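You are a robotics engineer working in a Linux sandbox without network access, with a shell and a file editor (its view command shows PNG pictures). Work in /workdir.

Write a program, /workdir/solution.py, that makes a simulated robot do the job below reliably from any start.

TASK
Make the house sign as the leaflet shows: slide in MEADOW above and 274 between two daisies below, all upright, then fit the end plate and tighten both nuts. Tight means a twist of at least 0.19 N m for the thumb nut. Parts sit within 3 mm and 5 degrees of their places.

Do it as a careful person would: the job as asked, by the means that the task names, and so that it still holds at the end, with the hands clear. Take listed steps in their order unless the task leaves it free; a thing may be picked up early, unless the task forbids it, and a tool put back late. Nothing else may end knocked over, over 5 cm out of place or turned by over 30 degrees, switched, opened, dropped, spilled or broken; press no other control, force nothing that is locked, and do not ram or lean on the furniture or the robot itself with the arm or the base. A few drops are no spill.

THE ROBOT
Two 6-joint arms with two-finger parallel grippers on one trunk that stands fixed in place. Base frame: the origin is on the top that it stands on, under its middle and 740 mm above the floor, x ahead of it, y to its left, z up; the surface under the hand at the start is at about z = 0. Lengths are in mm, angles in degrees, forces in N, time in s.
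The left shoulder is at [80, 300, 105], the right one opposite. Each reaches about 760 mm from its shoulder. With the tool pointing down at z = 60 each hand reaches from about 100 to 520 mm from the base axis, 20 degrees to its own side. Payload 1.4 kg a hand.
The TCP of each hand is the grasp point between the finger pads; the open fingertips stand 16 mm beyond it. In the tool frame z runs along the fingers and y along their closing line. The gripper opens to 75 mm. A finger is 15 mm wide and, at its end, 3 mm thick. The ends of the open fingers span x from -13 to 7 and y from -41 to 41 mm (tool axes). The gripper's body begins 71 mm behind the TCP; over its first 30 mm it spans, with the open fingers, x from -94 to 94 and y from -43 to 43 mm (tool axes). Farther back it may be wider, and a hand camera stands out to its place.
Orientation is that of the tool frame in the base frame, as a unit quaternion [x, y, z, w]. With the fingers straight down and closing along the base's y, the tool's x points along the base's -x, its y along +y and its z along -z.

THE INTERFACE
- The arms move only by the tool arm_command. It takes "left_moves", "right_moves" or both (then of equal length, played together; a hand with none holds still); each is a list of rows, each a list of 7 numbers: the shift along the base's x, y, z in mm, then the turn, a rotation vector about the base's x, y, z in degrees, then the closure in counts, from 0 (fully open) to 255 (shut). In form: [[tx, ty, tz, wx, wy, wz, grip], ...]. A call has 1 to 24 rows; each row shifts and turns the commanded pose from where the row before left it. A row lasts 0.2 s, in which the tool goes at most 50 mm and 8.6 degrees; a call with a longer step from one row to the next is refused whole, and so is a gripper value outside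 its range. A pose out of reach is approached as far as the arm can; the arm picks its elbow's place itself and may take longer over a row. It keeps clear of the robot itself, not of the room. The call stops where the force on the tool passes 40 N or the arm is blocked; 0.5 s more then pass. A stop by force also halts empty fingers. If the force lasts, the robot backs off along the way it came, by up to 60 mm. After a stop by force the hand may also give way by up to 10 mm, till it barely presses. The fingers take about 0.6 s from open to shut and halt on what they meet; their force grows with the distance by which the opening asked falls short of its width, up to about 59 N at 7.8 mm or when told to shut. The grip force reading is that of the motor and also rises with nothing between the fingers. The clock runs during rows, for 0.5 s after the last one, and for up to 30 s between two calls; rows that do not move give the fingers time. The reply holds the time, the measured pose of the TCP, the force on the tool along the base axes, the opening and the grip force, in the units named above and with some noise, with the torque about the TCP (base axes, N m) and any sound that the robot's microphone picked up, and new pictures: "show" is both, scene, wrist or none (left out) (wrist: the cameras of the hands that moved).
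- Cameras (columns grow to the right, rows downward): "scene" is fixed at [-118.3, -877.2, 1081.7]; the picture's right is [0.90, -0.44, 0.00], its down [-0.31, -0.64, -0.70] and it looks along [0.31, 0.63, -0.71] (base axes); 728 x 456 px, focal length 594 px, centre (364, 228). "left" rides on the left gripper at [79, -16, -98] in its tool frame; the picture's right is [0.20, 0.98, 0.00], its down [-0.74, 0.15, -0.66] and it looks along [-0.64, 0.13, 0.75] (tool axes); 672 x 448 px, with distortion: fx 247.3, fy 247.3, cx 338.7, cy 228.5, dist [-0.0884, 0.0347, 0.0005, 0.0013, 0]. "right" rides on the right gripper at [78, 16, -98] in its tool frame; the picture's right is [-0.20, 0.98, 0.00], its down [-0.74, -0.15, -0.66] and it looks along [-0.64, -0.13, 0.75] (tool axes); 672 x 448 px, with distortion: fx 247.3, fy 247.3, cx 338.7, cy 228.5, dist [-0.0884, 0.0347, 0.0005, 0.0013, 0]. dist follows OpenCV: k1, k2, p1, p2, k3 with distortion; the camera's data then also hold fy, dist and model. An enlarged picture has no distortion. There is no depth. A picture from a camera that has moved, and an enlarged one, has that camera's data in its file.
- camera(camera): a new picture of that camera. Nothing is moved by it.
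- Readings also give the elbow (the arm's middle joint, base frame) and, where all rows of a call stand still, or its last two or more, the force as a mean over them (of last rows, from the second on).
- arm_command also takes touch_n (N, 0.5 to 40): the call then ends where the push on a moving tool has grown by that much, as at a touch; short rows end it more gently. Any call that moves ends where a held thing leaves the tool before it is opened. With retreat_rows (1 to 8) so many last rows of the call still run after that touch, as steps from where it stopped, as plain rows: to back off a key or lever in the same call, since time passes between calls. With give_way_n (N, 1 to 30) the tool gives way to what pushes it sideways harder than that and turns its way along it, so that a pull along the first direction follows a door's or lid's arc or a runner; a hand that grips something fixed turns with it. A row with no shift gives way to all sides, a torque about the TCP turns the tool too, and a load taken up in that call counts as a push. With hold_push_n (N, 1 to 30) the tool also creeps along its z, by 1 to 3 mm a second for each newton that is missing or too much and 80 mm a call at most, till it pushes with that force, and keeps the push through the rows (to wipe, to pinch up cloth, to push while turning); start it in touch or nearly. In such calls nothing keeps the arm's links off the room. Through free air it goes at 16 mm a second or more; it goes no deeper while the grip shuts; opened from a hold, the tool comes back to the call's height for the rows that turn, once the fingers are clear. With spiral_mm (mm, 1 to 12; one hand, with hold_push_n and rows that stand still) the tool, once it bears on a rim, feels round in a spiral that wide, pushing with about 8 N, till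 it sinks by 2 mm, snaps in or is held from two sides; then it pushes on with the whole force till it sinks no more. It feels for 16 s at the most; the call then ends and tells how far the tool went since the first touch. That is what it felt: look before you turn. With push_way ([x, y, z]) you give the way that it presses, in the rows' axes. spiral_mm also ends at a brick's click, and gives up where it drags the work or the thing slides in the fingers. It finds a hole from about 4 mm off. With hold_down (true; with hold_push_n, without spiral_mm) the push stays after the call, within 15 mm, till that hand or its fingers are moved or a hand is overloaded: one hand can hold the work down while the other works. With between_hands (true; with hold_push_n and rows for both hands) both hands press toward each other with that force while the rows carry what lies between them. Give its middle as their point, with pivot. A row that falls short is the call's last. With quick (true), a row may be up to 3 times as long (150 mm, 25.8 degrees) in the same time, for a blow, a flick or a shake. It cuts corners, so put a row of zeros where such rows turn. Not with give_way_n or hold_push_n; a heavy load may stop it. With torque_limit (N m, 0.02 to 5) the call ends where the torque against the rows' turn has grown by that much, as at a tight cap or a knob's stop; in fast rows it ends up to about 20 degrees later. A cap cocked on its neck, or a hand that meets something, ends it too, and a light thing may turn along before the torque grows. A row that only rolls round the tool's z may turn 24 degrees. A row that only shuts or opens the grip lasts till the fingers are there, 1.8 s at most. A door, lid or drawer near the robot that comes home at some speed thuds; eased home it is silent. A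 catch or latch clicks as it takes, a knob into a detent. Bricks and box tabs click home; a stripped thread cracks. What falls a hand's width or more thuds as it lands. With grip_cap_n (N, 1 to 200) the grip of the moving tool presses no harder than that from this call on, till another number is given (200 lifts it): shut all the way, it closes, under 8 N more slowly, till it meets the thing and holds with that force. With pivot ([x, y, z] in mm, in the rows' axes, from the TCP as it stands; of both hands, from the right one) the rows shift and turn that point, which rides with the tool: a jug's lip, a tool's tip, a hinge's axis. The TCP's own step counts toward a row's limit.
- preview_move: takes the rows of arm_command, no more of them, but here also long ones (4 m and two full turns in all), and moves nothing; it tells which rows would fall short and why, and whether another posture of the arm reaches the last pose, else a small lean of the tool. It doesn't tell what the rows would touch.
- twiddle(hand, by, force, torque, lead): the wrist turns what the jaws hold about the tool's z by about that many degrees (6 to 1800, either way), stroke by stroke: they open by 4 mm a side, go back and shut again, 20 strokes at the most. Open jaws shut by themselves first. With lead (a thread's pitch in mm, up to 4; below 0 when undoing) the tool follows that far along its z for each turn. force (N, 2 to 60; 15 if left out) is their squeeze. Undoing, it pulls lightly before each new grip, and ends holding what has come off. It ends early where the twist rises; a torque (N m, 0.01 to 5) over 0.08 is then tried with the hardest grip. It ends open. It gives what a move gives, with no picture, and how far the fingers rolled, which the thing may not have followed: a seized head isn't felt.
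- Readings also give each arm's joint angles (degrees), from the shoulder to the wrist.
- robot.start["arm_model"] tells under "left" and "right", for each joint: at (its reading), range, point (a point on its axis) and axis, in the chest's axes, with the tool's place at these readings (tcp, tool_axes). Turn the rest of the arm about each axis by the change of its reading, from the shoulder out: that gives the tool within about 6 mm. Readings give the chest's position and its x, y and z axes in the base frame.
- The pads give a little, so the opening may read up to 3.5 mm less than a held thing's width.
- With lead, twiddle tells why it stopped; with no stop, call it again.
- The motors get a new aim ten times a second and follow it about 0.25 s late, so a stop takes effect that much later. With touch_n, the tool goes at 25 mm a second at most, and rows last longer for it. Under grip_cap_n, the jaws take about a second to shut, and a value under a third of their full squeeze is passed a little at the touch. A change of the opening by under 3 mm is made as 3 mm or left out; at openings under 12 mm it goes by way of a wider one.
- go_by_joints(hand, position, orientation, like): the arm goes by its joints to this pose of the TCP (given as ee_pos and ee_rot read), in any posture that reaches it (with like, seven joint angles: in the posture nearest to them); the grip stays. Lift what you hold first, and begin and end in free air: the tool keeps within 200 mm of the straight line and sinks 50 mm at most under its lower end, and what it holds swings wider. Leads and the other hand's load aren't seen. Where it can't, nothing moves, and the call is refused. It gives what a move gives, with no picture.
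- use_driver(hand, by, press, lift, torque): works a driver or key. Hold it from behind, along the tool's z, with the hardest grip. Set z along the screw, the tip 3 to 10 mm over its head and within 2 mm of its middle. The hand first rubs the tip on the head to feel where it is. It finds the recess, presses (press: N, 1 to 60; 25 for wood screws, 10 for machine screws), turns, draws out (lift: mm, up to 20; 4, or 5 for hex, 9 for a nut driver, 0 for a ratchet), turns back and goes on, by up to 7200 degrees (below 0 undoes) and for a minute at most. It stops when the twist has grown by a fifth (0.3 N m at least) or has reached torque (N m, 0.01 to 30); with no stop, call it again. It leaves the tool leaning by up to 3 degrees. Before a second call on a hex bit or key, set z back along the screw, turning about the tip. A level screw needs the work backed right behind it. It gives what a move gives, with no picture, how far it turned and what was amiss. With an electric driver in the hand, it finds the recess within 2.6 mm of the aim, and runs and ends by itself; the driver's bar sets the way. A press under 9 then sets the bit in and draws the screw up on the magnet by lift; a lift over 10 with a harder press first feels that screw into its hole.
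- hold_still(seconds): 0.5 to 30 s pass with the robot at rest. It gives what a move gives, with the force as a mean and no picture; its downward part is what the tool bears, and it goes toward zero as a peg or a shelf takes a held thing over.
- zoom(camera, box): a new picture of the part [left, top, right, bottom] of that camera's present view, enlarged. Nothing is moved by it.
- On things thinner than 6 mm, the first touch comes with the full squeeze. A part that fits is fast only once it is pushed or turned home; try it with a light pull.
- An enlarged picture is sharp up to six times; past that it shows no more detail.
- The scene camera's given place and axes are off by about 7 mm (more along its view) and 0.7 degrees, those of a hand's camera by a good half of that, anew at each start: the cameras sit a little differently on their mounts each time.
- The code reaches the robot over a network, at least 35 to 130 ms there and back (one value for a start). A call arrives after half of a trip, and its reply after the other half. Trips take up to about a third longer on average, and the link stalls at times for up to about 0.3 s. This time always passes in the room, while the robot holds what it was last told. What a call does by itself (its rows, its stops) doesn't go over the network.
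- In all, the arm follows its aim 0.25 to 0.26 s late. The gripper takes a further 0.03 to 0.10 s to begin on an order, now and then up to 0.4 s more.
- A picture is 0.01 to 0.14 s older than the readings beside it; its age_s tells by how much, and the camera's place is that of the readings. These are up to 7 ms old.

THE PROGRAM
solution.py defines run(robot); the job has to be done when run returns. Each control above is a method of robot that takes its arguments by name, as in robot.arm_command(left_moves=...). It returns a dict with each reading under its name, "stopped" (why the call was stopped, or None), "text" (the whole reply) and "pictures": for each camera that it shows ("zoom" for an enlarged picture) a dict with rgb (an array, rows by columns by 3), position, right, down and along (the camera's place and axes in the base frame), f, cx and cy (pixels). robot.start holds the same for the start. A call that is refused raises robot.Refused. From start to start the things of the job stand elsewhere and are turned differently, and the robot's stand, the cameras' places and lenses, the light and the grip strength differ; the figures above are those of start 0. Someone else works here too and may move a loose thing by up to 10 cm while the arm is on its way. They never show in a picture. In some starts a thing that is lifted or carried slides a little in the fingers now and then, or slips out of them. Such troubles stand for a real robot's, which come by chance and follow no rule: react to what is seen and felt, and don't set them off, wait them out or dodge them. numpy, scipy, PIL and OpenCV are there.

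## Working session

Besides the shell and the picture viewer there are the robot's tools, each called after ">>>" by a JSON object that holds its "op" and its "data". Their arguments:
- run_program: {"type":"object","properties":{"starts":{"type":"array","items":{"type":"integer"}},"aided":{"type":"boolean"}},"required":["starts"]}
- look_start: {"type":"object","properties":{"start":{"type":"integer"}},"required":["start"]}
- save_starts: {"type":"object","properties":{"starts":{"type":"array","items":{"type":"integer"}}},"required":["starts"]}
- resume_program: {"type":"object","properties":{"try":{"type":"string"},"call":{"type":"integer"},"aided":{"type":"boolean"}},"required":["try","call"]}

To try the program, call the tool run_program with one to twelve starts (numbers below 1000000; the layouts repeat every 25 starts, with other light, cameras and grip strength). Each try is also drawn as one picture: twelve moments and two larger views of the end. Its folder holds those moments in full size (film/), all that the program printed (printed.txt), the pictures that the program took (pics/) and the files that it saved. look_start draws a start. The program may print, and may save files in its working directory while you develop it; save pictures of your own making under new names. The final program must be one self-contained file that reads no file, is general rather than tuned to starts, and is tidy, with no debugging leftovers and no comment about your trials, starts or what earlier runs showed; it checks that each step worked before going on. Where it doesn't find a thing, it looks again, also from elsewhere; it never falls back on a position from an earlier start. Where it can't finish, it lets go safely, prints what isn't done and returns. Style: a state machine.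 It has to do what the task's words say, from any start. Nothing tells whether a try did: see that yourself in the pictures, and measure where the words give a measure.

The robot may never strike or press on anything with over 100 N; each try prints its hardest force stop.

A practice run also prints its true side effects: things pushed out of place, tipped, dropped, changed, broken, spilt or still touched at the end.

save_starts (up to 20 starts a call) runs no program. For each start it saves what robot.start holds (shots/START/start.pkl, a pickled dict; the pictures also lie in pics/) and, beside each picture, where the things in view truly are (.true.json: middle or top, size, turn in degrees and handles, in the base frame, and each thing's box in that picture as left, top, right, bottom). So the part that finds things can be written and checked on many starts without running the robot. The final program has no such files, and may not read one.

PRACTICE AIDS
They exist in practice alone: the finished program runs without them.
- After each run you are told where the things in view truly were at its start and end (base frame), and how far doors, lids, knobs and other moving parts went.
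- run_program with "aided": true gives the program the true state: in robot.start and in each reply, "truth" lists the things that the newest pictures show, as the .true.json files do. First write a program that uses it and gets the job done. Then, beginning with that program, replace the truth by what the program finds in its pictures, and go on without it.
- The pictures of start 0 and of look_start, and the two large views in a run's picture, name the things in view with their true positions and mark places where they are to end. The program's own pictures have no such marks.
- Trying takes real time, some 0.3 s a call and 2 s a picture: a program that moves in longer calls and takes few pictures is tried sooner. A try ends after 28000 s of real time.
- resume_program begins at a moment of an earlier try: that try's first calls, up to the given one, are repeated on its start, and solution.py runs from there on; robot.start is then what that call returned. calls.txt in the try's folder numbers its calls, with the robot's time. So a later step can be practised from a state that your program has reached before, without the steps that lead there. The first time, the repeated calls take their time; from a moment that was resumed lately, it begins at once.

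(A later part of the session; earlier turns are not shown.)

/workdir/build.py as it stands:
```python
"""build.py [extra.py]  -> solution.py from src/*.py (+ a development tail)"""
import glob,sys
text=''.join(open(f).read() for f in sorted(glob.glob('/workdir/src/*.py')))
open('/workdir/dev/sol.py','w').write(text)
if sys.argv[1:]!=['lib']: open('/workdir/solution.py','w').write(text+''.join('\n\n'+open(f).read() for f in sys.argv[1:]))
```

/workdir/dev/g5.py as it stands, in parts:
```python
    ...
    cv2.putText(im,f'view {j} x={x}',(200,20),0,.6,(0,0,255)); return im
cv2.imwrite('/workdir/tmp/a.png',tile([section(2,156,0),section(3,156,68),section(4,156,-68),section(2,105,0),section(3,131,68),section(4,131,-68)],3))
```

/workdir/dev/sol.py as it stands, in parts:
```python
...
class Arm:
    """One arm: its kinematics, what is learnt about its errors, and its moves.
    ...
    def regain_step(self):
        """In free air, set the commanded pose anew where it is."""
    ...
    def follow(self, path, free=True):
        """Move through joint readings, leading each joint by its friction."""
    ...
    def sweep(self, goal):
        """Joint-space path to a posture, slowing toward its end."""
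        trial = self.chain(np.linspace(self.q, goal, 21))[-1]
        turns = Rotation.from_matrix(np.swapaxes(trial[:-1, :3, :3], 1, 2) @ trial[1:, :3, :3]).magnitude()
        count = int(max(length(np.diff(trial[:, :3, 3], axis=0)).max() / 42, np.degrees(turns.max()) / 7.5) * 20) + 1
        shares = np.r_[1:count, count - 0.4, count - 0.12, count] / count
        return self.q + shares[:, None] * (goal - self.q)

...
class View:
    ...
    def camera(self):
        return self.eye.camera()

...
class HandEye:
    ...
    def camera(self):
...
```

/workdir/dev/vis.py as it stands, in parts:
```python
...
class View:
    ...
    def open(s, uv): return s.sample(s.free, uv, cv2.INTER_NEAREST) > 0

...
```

View /workdir/tmp/b.png

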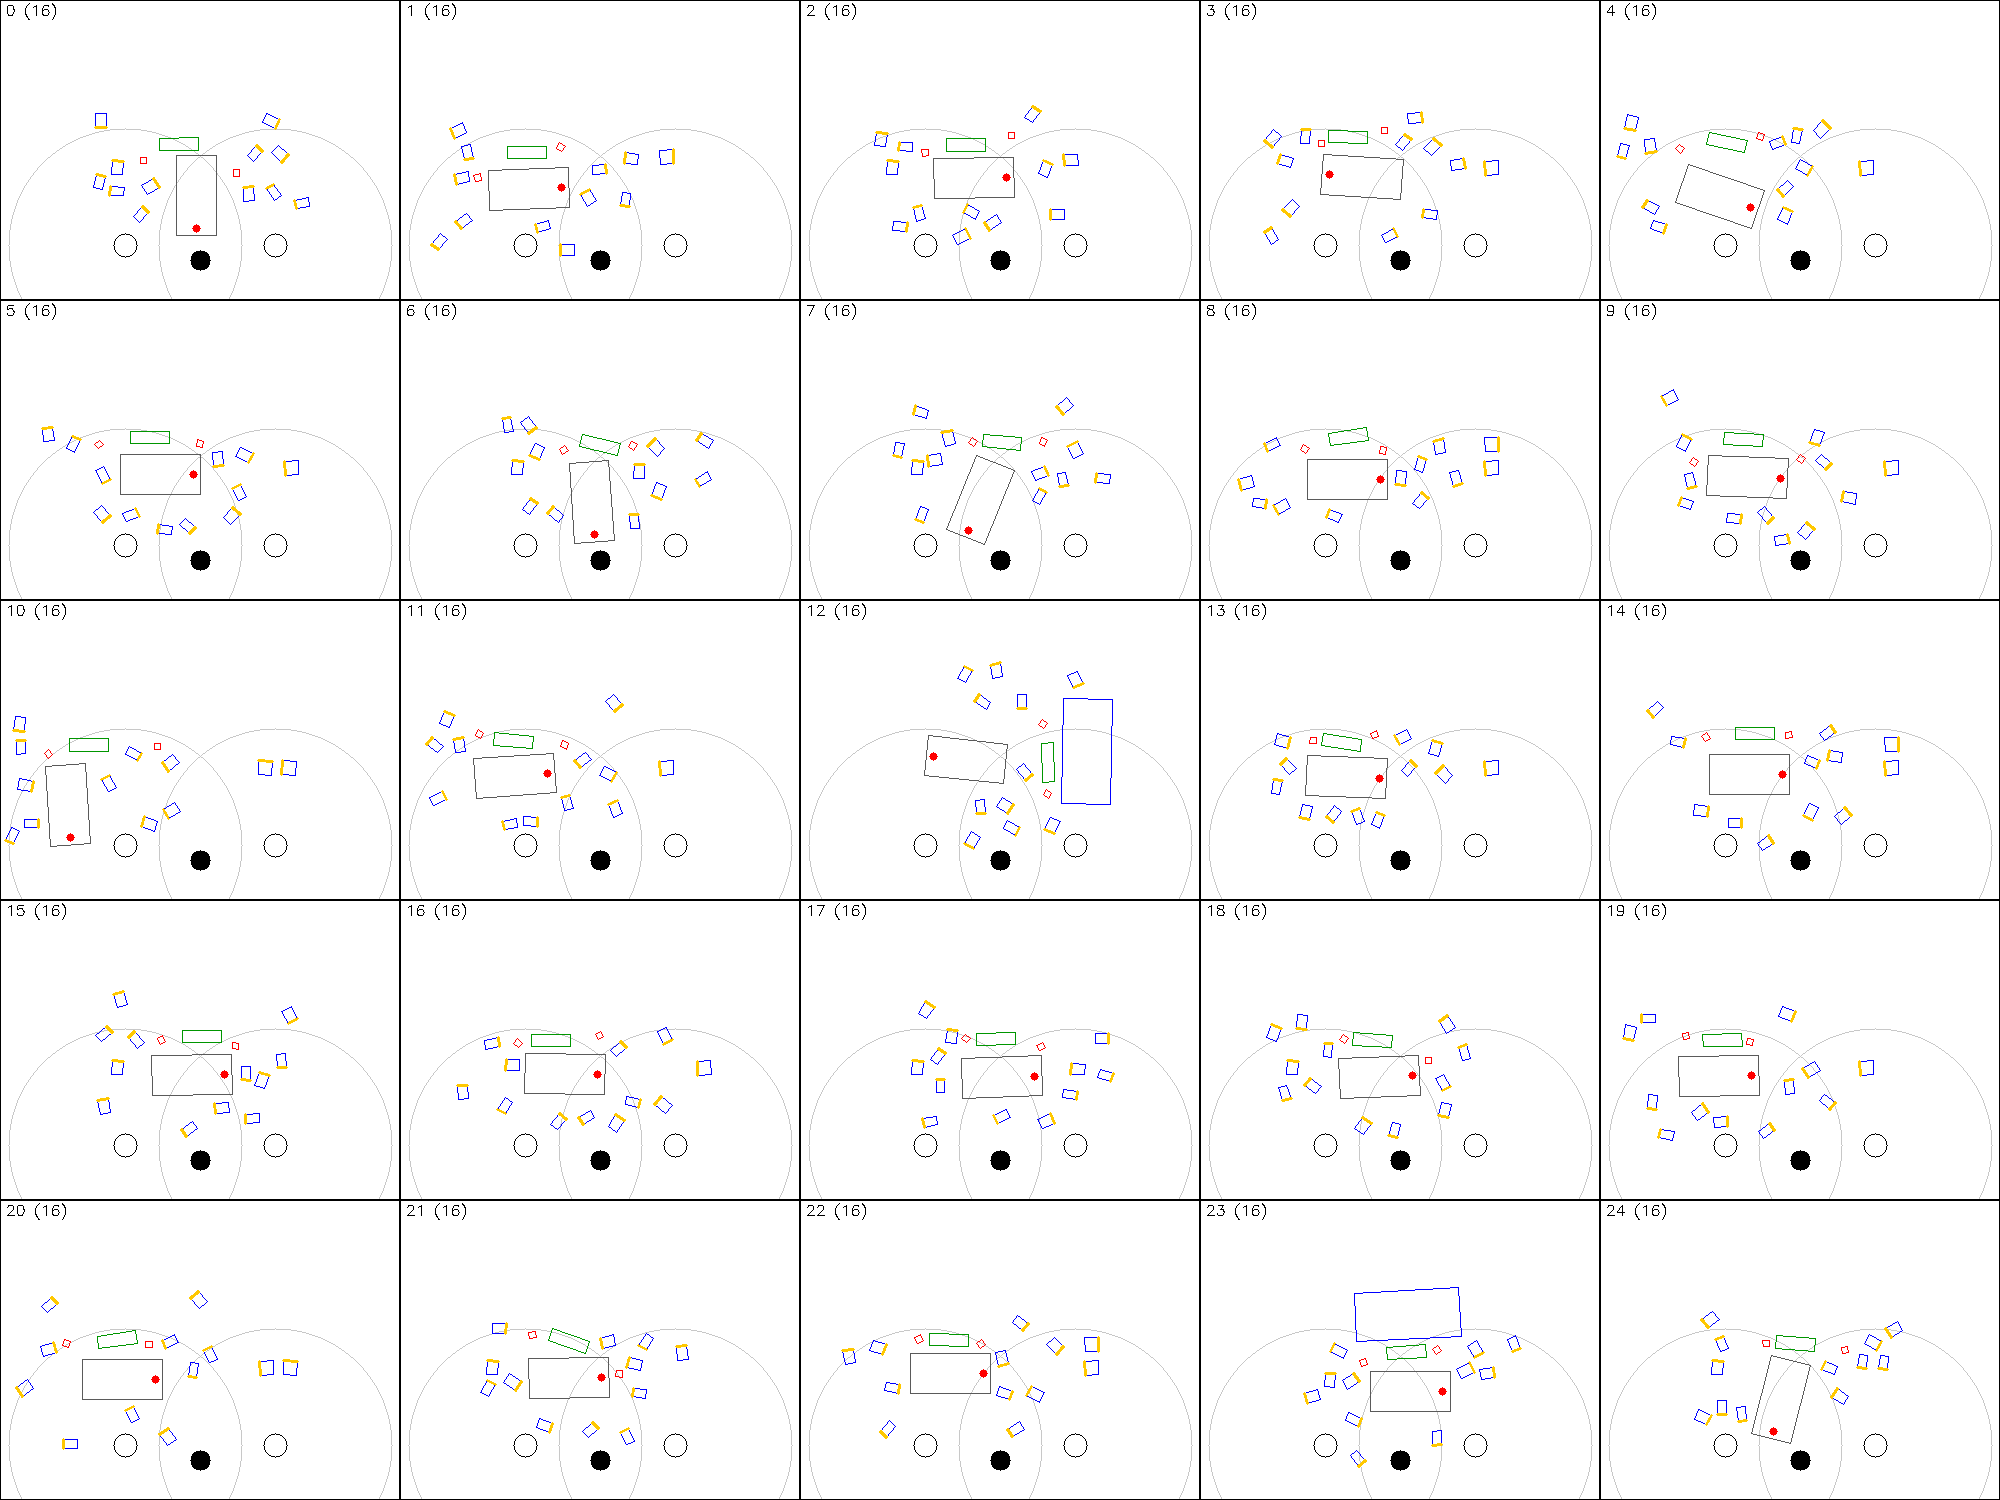

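View /workdir/tmp/a.png

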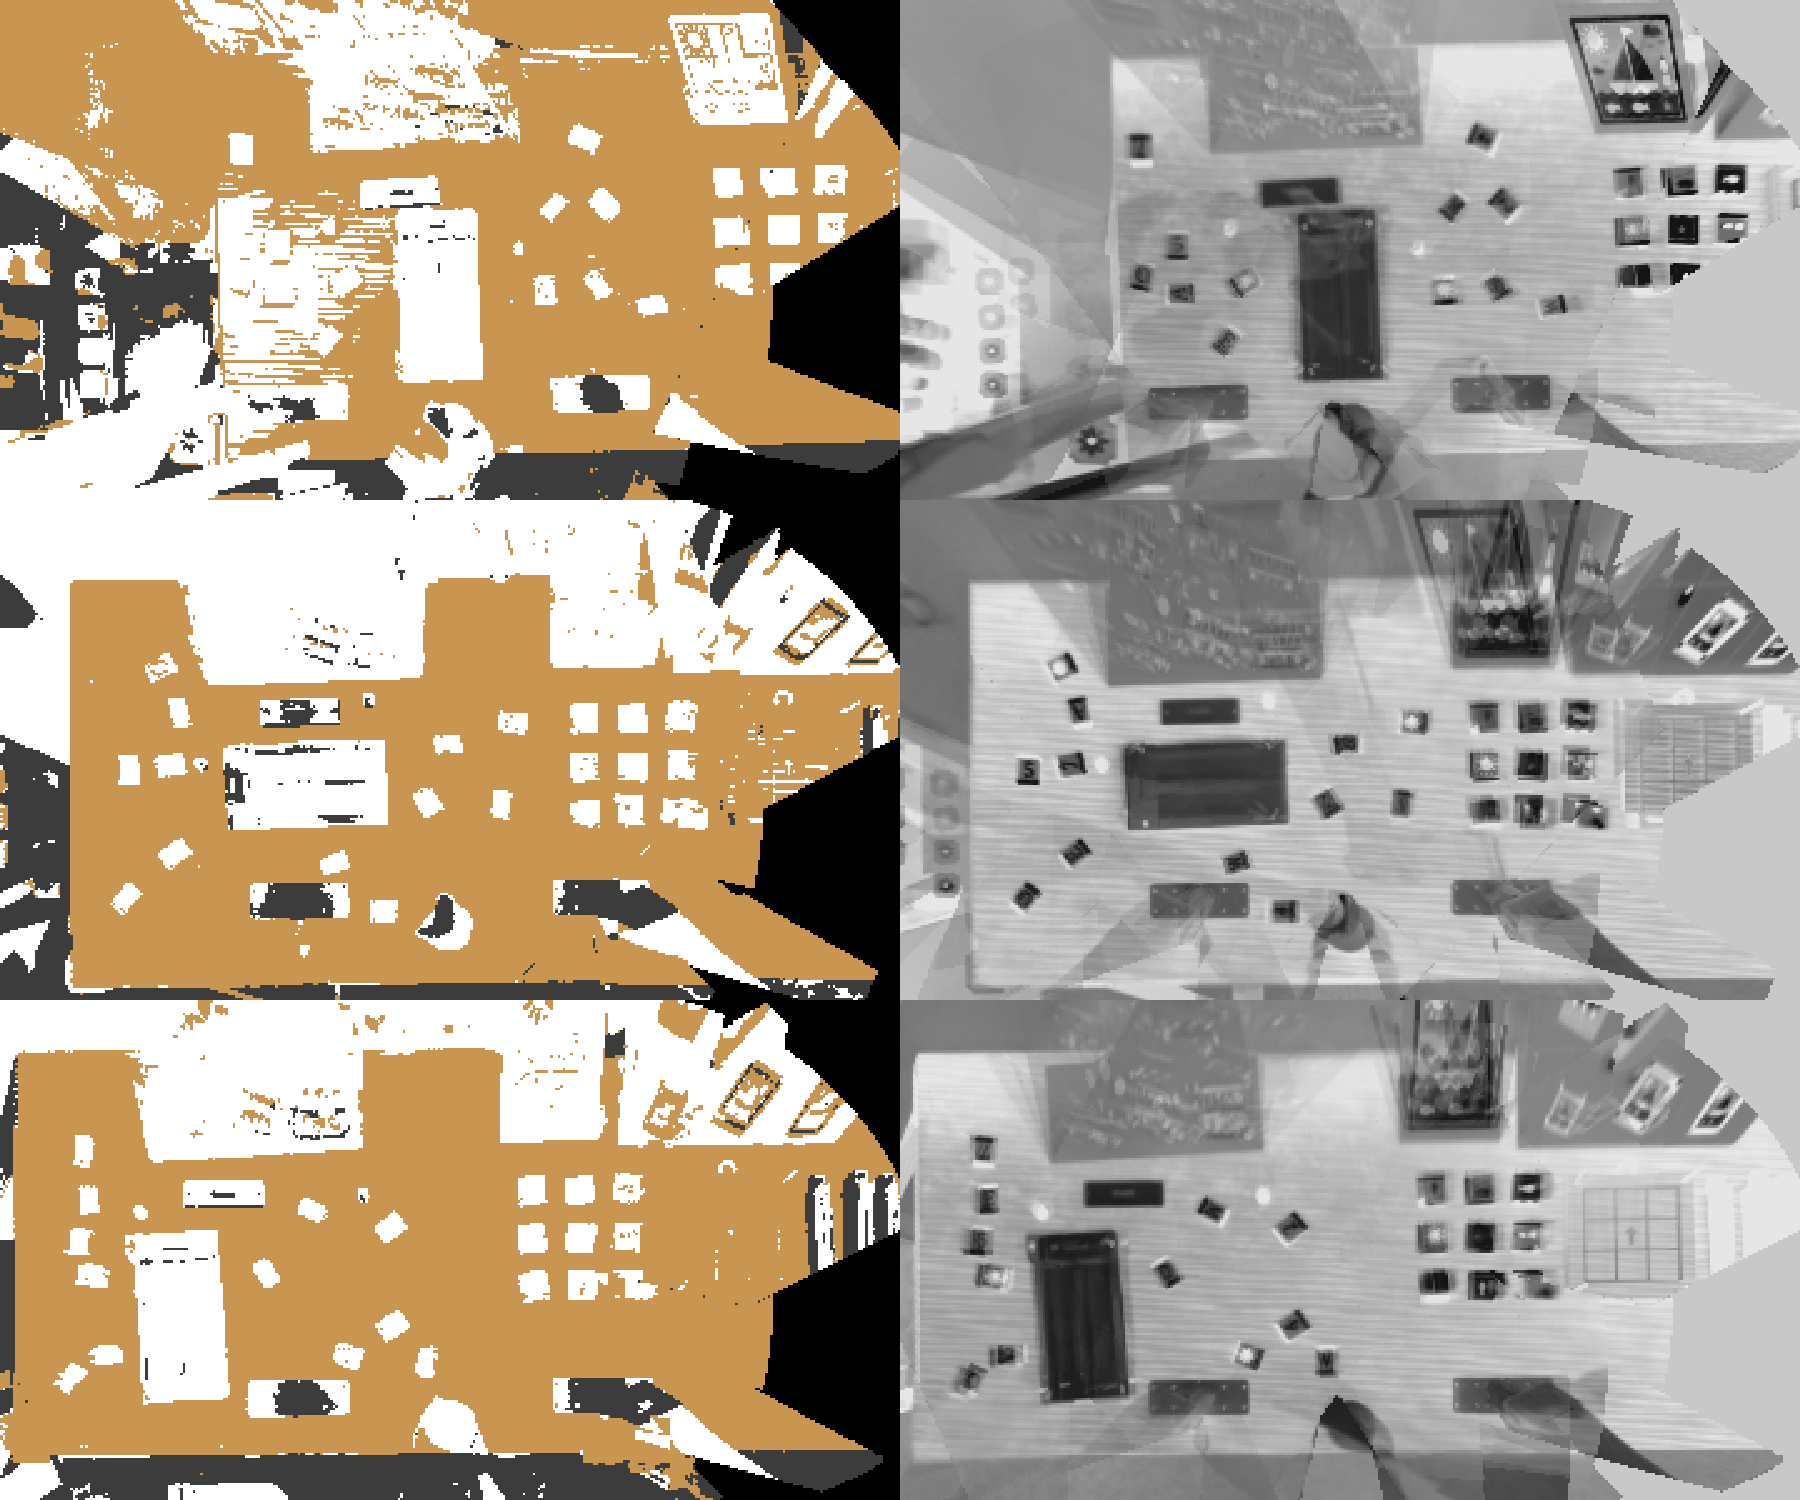

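```bash
cd /workdir/dev && sed -i 's/section(3,156,68),section(4,156,-68),section(2,105,0),section(3,131,68),section(4,131,-68)/section(3,156,-68),section(4,156,68),section(4,105,68),section(3,131,-68),section(4,131,68)/' g5.py && python g5.py
```

```text
0.895910780669145 482
0.8961038961038961 483
0.8942486085343229 482
0.7898230088495575 357 [-1.04  0.32 -0.82  0.26 -0.39 -0.22] [264.69 -19.29 131.84]
```

View /workdir/tmp/a.png

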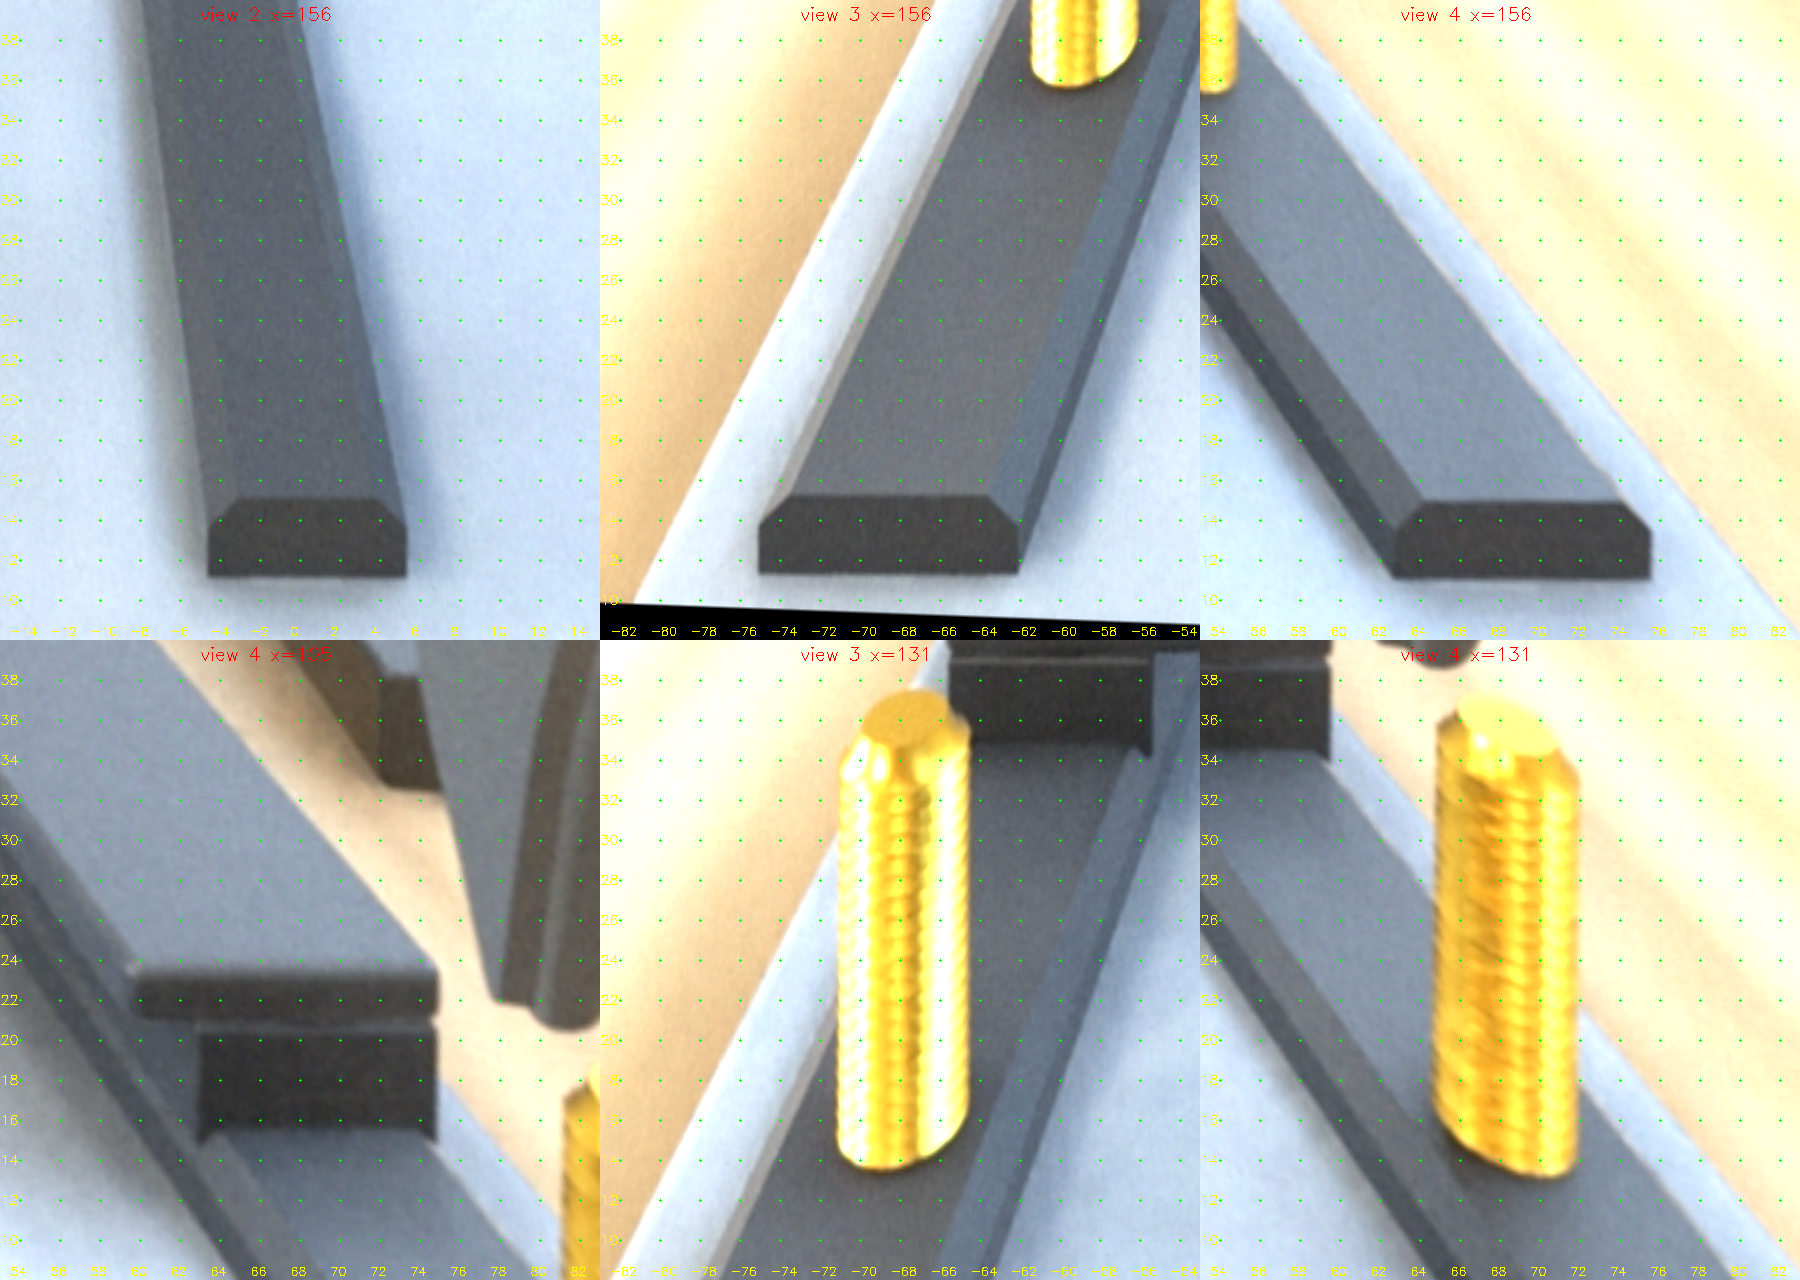

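View /workdir/tmp/b.png

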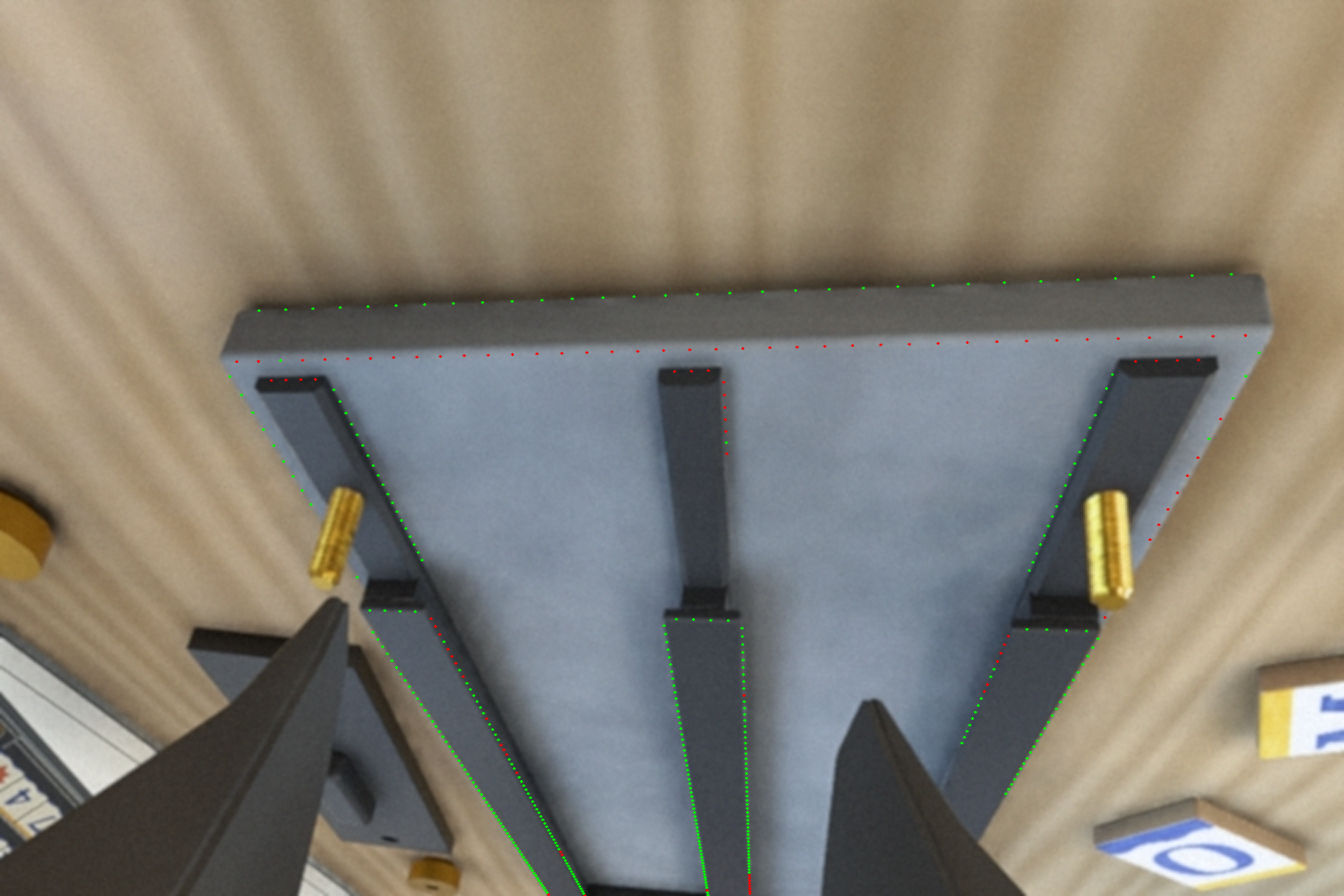

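```bash
cd /workdir && df -h . | tail -1 && du -sh runs && cat > dev/x3.py <<'E'
import sys,pickle; sys.path.insert(0,'/workdir/dev')
def run(robot):
    arms=[Arm(robot,'left'),Arm(robot,'right')]; L=[]; UP=np.array([5,78,86,0.])
    turned=arms[1].q[0]>5
    def shot(a,box=None):
        c=a.name if a else 'scene'
        r=robot.camera(camera=c) if box is None else robot.zoom(camera=c,box=box)
        L.append(dict(cam=c,box=box,q=a.q.copy() if a else None,qs=[b.q.copy() for b in arms],gap=a.gap if a else None,pic=list(r['pictures'].values())[0]))
    home=[np.r_[a.q[0],UP,0] for a in arms]
    for a,h in zip(arms,home):
        a.regain_step(); a.follow(a.sweep(h))
    shot(None)
    for b in ([0,0,400,250],[328,0,728,250],[0,206,400,456],[328,206,728,456]): shot(None,b)
    for a,h in zip(arms,home):
        for az,roll in ((-70,90),(-50,0),(-25,-90),(-12,0),(25,90),(55,0),(70,-90))[:4 if a.side<0 and turned else 7]:
            try: a.follow(a.sweep(np.r_[az*a.side,UP,roll*a.side]))
            except Setback as e: print(e,az); a.regain_step()
            shot(a); shot(a,[0,0,360,240]); shot(a,[312,0,672,240])
        a.follow(a.sweep(np.r_[40*a.side,UP,0] if a.side>0 else h))
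    pickle.dump(dict(start=robot.start,log=L),open('survey.pkl','wb'))
E
python build.py dev/x3.py
```

```text
/dev/vda        252G  2.1G   80G   3% /
540M	runs
```

>>> {"op": "run_program", "data": {"starts": [0,4,7,12,37,20]}}

```text
start 0: the program ran to its end; ended at 73 s after 68 calls; force stops 0; side effects: none; picture: runs/013_start0/film.png
truly, at the start (base frame, mm): slate sign frame middle [258.0, 13.0, 19.0], turned -180.0 degrees; letter m tile middle [425.0, -220.0, 4.0], turned -133.0 degrees; letter e tile middle [183.0, 236.0, 4.0], turned -132.0 degrees; letter a tile middle [275.0, 332.0, 4.0], turned -2.0 degrees; letter d tile middle [271.0, -296.0, 4.0], turned -57.0 degrees; letter o tile middle [311.0, 402.0, 4.0], turned -103.0 degrees; letter w tile middle [227.0, -409.0, 4.0], turned 10.0 degrees; daisy tile middle [293.0, 198.0, 4.0], turned -149.0 degrees; number two tile middle [425.0, -320.0, 4.0], turned 136.0 degrees; number seven tile middle [557.0, 396.0, 4.0], turned 90.0 degrees; number four tile middle [556.0, -284.0, 4.0], turned 155.0 degrees; daisy tile middle [264.0, -195.0, 4.0], turned -87.0 degrees; end plate middle [463.0, 84.0, 10.0], turned 1.0 degrees; thumb nut middle [399.0, 227.0, 7.0], turned 91.0 degrees; thumb nut middle [348.0, -146.0, 7.0], turned -90.0 degrees; number five tile middle [369.0, 330.0, 4.0], turned -94.0 degrees
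truly, at the end (base frame, mm): slate sign frame middle [258.0, 13.0, 19.0], turned -180.0 degrees; letter m tile middle [425.0, -220.0, 4.0], turned -133.0 degrees; letter e tile middle [183.0, 236.0, 4.0], turned -132.0 degrees; letter a tile middle [275.0, 332.0, 4.0], turned -2.0 degrees; letter d tile middle [271.0, -296.0, 4.0], turned -57.0 degrees; letter o tile middle [311.0, 402.0, 4.0], turned -103.0 degrees; letter w tile middle [227.0, -409.0, 4.0], turned 10.0 degrees; daisy tile middle [293.0, 198.0, 4.0], turned -149.0 degrees; number two tile middle [425.0, -320.0, 4.0], turned 136.0 degrees; number seven tile middle [557.0, 396.0, 4.0], turned 90.0 degrees; number four tile middle [556.0, -284.0, 4.0], turned 155.0 degrees; daisy tile middle [264.0, -195.0, 4.0], turned -87.0 degrees; end plate middle [463.0, 84.0, 10.0], turned 1.0 degrees; thumb nut middle [399.0, 227.0, 7.0], turned 91.0 degrees; thumb nut middle [348.0, -146.0, 7.0], turned -90.0 degrees; number five tile middle [369.0, 330.0, 4.0], turned -94.0 degrees

start 4: the program ran to its end; ended at 76 s after 69 calls; force stops 0; side effects: none; picture: runs/013_start4/film.png
truly, at the start (base frame, mm): slate sign frame middle [254.0, 320.0, 19.0], turned -109.0 degrees; letter m tile middle [468.0, 90.0, 4.0], turned -159.0 degrees; letter e tile middle [133.0, 567.0, 4.0], turned 162.0 degrees; letter a tile middle [436.0, 707.0, 4.0], turned 75.0 degrees; letter d tile middle [496.0, 13.0, 4.0], turned -100.0 degrees; letter o tile middle [211.0, 596.0, 4.0], turned -30.0 degrees; letter w tile middle [287.0, 59.0, 4.0], turned 43.0 degrees; daisy tile middle [549.0, 674.0, 4.0], turned 78.0 degrees; number two tile middle [370.0, -15.0, 4.0], turned 151.0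 degrees; number seven tile middle [457.0, 599.0, 4.0], turned 97.0 degrees; number four tile middle [177.0, 59.0, 4.0], turned -115.0 degrees; daisy tile middle [522.0, -87.0, 4.0], turned -134.0 degrees; end plate middle [470.0, 293.0, 10.0], turned -13.0 degrees; thumb nut middle [445.0, 480.0, 7.0], turned 46.0 degrees; thumb nut middle [494.0, 158.0, 7.0], turned 158.0 degrees; sun picture tile middle [368.0, -267.0, 5.0], turned 2.0 degrees
truly, at the end (base frame, mm): slate sign frame middle [254.0, 320.0, 19.0], turned -109.0 degrees; letter m tile middle [468.0, 90.0, 4.0], turned -159.0 degrees; letter e tile middle [133.0, 567.0, 4.0], turned 162.0 degrees; letter a tile middle [436.0, 707.0, 4.0], turned 75.0 degrees; letter d tile middle [496.0, 13.0, 4.0], turned -100.0 degrees; letter o tile middle [211.0, 596.0, 4.0], turned -30.0 degrees; letter w tile middle [287.0, 59.0, 4.0], turned 43.0 degrees; daisy tile middle [549.0, 674.0, 4.0], turned 78.0 degrees; number two tile middle [370.0, -15.0, 4.0], turned 151.0 degrees; number seven tile middle [457.0, 599.0, 4.0], turned 97.0 degrees; number four tile middle [177.0, 59.0, 4.0], turned -115.0 degrees; daisy tile middle [522.0, -87.0, 4.0], turned -134.0 degrees; end plate middle [470.0, 293.0, 10.0], turned -13.0 degrees; thumb nut middle [445.0, 480.0, 7.0], turned 46.0 degrees; thumb nut middle [494.0, 158.0, 7.0], turned 158.0 degrees; sun picture tile middle [368.0, -267.0, 5.0], turned 2.0 degrees

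start 7: the program ran to its end; ended at 74 s after 67 calls; force stops 0; side effects: none; picture: runs/013_start7/film.png
truly, at the start (base frame, mm): slate sign frame middle [241.0, 78.0, 19.0], turned 158.0 degrees; letter m tile middle [322.0, -251.0, 4.0], turned 99.0 degrees; letter e tile middle [182.0, 312.0, 4.0], turned 68.0 degrees; letter a tile middle [441.0, 405.0, 4.0], turned 79.0 degrees; letter d tile middle [253.0, -158.0, 4.0], turned -119.0 degrees; letter o tile middle [591.0, 316.0, 4.0], turned -18.0 degrees; letter w tile middle [325.0, -412.0, 4.0], turned -4.0 degrees; daisy tile middle [400.0, 261.0, 4.0], turned 8.0 degrees; number two tile middle [346.0, -161.0, 4.0], turned -159.0 degrees; number seven tile middle [487.0, 205.0, 4.0], turned -75.0 degrees; number four tile middle [616.0, -259.0, 4.0], turned 44.0 degrees; daisy tile middle [440.0, -302.0, 4.0], turned -63.0 degrees; end plate middle [471.0, -8.0, 10.0], turned -5.0 degrees; thumb nut middle [472.0, 109.0, 7.0], turned -36.0 degrees; thumb nut middle [472.0, -173.0, 7.0], turned -116.0 degrees; number five tile middle [369.0, 330.0, 4.0], turned -94.0 degrees
truly, at the end (base frame, mm): slate sign frame middle [241.0, 78.0, 19.0], turned 158.0 degrees; letter m tile middle [322.0, -251.0, 4.0], turned 99.0 degrees; letter e tile middle [182.0, 312.0, 4.0], turned 68.0 degrees; letter a tile middle [441.0, 405.0, 4.0], turned 79.0 degrees; letter o tile middle [591.0, 316.0, 4.0], turned -18.0 degrees; letter w tile middle [325.0, -412.0, 4.0], turned -4.0 degrees; daisy tile middle [400.0, 261.0, 4.0], turned 8.0 degrees; number two tile middle [346.0, -161.0, 4.0], turned -159.0 degrees; number seven tile middle [487.0, 205.0, 4.0], turned -75.0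 degrees; number four tile middle [616.0, -259.0, 4.0], turned 44.0 degrees; daisy tile middle [440.0, -302.0, 4.0], turned -63.0 degrees; end plate middle [471.0, -8.0, 10.0], turned -5.0 degrees; thumb nut middle [472.0, 109.0, 7.0], turned -36.0 degrees; thumb nut middle [472.0, -173.0, 7.0], turned -116.0 degrees; number five tile middle [369.0, 330.0, 4.0], turned -94.0 degrees; sun picture tile middle [368.0, -567.0, 5.0], turned 2.0 degrees

start 12: the program ran to its end; ended at 58 s after 55 calls; force stops 0; side effects: none; picture: runs/013_start12/film.png
truly, at the start (base frame, mm): slate sign frame middle [401.0, 136.0, 19.0], turned 84.0 degrees; letter m tile middle [213.0, 79.0, 4.0], turned 95.0 degrees; letter e tile middle [632.0, 69.0, 4.0], turned -33.0 degrees; letter a tile middle [633.0, -87.0, 4.0], turned 91.0 degrees; letter d tile middle [352.0, -97.0, 4.0], turned 130.0 degrees; letter o tile middle [742.0, 140.0, 4.0], turned -119.0 degrees; letter w tile middle [128.0, -47.0, 4.0], turned 152.0 degrees; daisy tile middle [757.0, 14.0, 4.0], turned -79.0 degrees; number two tile middle [79.0, 110.0, 4.0], turned 56.0 degrees; number seven tile middle [722.0, -302.0, 4.0], turned 116.0 degrees; number four tile middle [138.0, -210.0, 4.0], turned 65.0 degrees; daisy tile middle [218.0, -20.0, 4.0], turned 147.0 degrees; end plate middle [390.0, -192.0, 10.0], turned -89.0 degrees; thumb nut middle [543.0, -172.0, 7.0], turned -128.0 degrees; thumb nut middle [263.0, -190.0, 7.0], turned 142.0 degrees; leaflet middle [433.0, -348.0, 133.0], turned 179.0 degrees
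truly, at the end (base frame, mm): slate sign frame middle [401.0, 136.0, 19.0], turned 84.0 degrees; letter m tile middle [213.0, 79.0, 4.0], turned 95.0 degrees; letter e tile middle [632.0, 69.0, 4.0], turned -33.0 degrees; letter a tile middle [633.0, -87.0, 4.0], turned 91.0 degrees; letter d tile middle [352.0, -97.0, 4.0], turned 130.0 degrees; letter o tile middle [742.0, 140.0, 4.0], turned -119.0 degrees; letter w tile middle [128.0, -47.0, 4.0], turned 152.0 degrees; daisy tile middle [757.0, 14.0, 4.0], turned -79.0 degrees; number two tile middle [79.0, 110.0, 4.0], turned 56.0 degrees; number seven tile middle [722.0, -302.0, 4.0], turned 116.0 degrees; number four tile middle [138.0, -210.0, 4.0], turned 65.0 degrees; daisy tile middle [218.0, -20.0, 4.0], turned 147.0 degrees; end plate middle [390.0, -192.0, 10.0], turned -89.0 degrees; thumb nut middle [543.0, -172.0, 7.0], turned -128.0 degrees; thumb nut middle [263.0, -190.0, 7.0], turned 142.0 degrees; leaflet middle [433.0, -348.0, 133.0], turned 179.0 degrees

start 37: the program ran to its end; ended at 57 s after 55 calls; force stops 0; side effects: none; picture: runs/013_start37/film.png
truly, at the start (base frame, mm): slate sign frame middle [401.0, 136.0, 19.0], turned 84.0 degrees; letter m tile middle [213.0, 79.0, 4.0], turned 95.0 degrees; letter e tile middle [632.0, 69.0, 4.0], turned -33.0 degrees; letter a tile middle [633.0, -87.0, 4.0], turned 91.0 degrees; letter d tile middle [352.0, -97.0, 4.0], turned 130.0 degrees; letter o tile middle [742.0, 140.0, 4.0], turned -119.0 degrees; letter w tile middle [128.0, -47.0, 4.0], turned 152.0 degrees; daisy tile middle [757.0, 14.0, 4.0], turned -79.0 degrees; number two tile middle [79.0, 110.0, 4.0], turned 56.0 degrees; number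 seven tile middle [722.0, -302.0, 4.0], turned 116.0 degrees; number four tile middle [138.0, -210.0, 4.0], turned 65.0 degrees; daisy tile middle [218.0, -20.0, 4.0], turned 147.0 degrees; end plate middle [390.0, -192.0, 10.0], turned -89.0 degrees; thumb nut middle [543.0, -172.0, 7.0], turned -128.0 degrees; thumb nut middle [263.0, -190.0, 7.0], turned 142.0 degrees; leaflet middle [433.0, -350.0, 133.0], turned 180.0 degrees
truly, at the end (base frame, mm): slate sign frame middle [401.0, 136.0, 19.0], turned 84.0 degrees; letter m tile middle [213.0, 79.0, 4.0], turned 95.0 degrees; letter e tile middle [632.0, 69.0, 4.0], turned -33.0 degrees; letter a tile middle [633.0, -87.0, 4.0], turned 91.0 degrees; letter d tile middle [352.0, -97.0, 4.0], turned 130.0 degrees; letter o tile middle [742.0, 140.0, 4.0], turned -119.0 degrees; letter w tile middle [128.0, -47.0, 4.0], turned 152.0 degrees; daisy tile middle [757.0, 14.0, 4.0], turned -79.0 degrees; number two tile middle [79.0, 110.0, 4.0], turned 56.0 degrees; number seven tile middle [722.0, -302.0, 4.0], turned 116.0 degrees; number four tile middle [138.0, -210.0, 4.0], turned 65.0 degrees; daisy tile middle [218.0, -20.0, 4.0], turned 147.0 degrees; end plate middle [390.0, -192.0, 10.0], turned -89.0 degrees; thumb nut middle [543.0, -172.0, 7.0], turned -128.0 degrees; thumb nut middle [263.0, -190.0, 7.0], turned 142.0 degrees; leaflet middle [433.0, -350.0, 133.0], turned 180.0 degrees

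start 20: the program ran to its end; ended at 72 s after 68 calls; force stops 0; side effects: none; picture: runs/013_start20/film.png
truly, at the start (base frame, mm): slate sign frame middle [324.0, 310.0, 19.0], turned -90.0 degrees; letter m tile middle [421.0, -42.0, 4.0], turned -64.0 degrees; letter e tile middle [64.0, 517.0, 4.0], turned 0.0 degrees; letter a tile middle [620.0, 601.0, 4.0], turned -136.0 degrees; letter d tile middle [473.0, 119.0, 4.0], turned 25.0 degrees; letter o tile middle [181.0, 269.0, 4.0], turned -63.0 degrees; letter w tile middle [360.0, 26.0, 4.0], turned 82.0 degrees; daisy tile middle [288.0, 700.0, 4.0], turned 33.0 degrees; number two tile middle [92.0, 128.0, 4.0], turned -54.0 degrees; number seven tile middle [442.0, 606.0, 4.0], turned -165.0 degrees; number four tile middle [640.0, 3.0, 4.0], turned -48.0 degrees; end plate middle [481.0, 331.0, 10.0], turned 8.0 degrees; thumb nut middle [467.0, 533.0, 7.0], turned -18.0 degrees; thumb nut middle [461.0, 204.0, 7.0], turned 179.0 degrees; sun picture tile middle [368.0, -267.0, 5.0], turned 2.0 degrees; starfish picture tile middle [368.0, -361.0, 5.0], turned -93.0 degrees
truly, at the end (base frame, mm): slate sign frame middle [324.0, 310.0, 19.0], turned -90.0 degrees; letter m tile middle [421.0, -42.0, 4.0], turned -64.0 degrees; letter e tile middle [64.0, 517.0, 4.0], turned 0.0 degrees; letter a tile middle [620.0, 601.0, 4.0], turned -136.0 degrees; letter d tile middle [473.0, 119.0, 4.0], turned 25.0 degrees; letter o tile middle [181.0, 269.0, 4.0], turned -63.0 degrees; letter w tile middle [360.0, 26.0, 4.0], turned 82.0 degrees; daisy tile middle [288.0, 700.0, 4.0], turned 33.0 degrees; number two tile middle [92.0, 128.0, 4.0], turned -54.0 degrees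; number seven tile middle [442.0, 606.0, 4.0], turned -165.0 degrees; number four tile middle [640.0, 3.0, 4.0], turned -48.0 degrees; daisy tile middle [267.0, 22.0, 4.0], turned 50.0 degrees; end plate middle [481.0, 331.0, 10.0], turned 8.0 degrees; thumb nut middle [467.0, 533.0, 7.0], turned -18.0 degrees; thumb nut middle [461.0, 204.0, 7.0], turned 179.0 degrees; sun picture tile middle [368.0, -267.0, 5.0], turned 2.0 degrees
```

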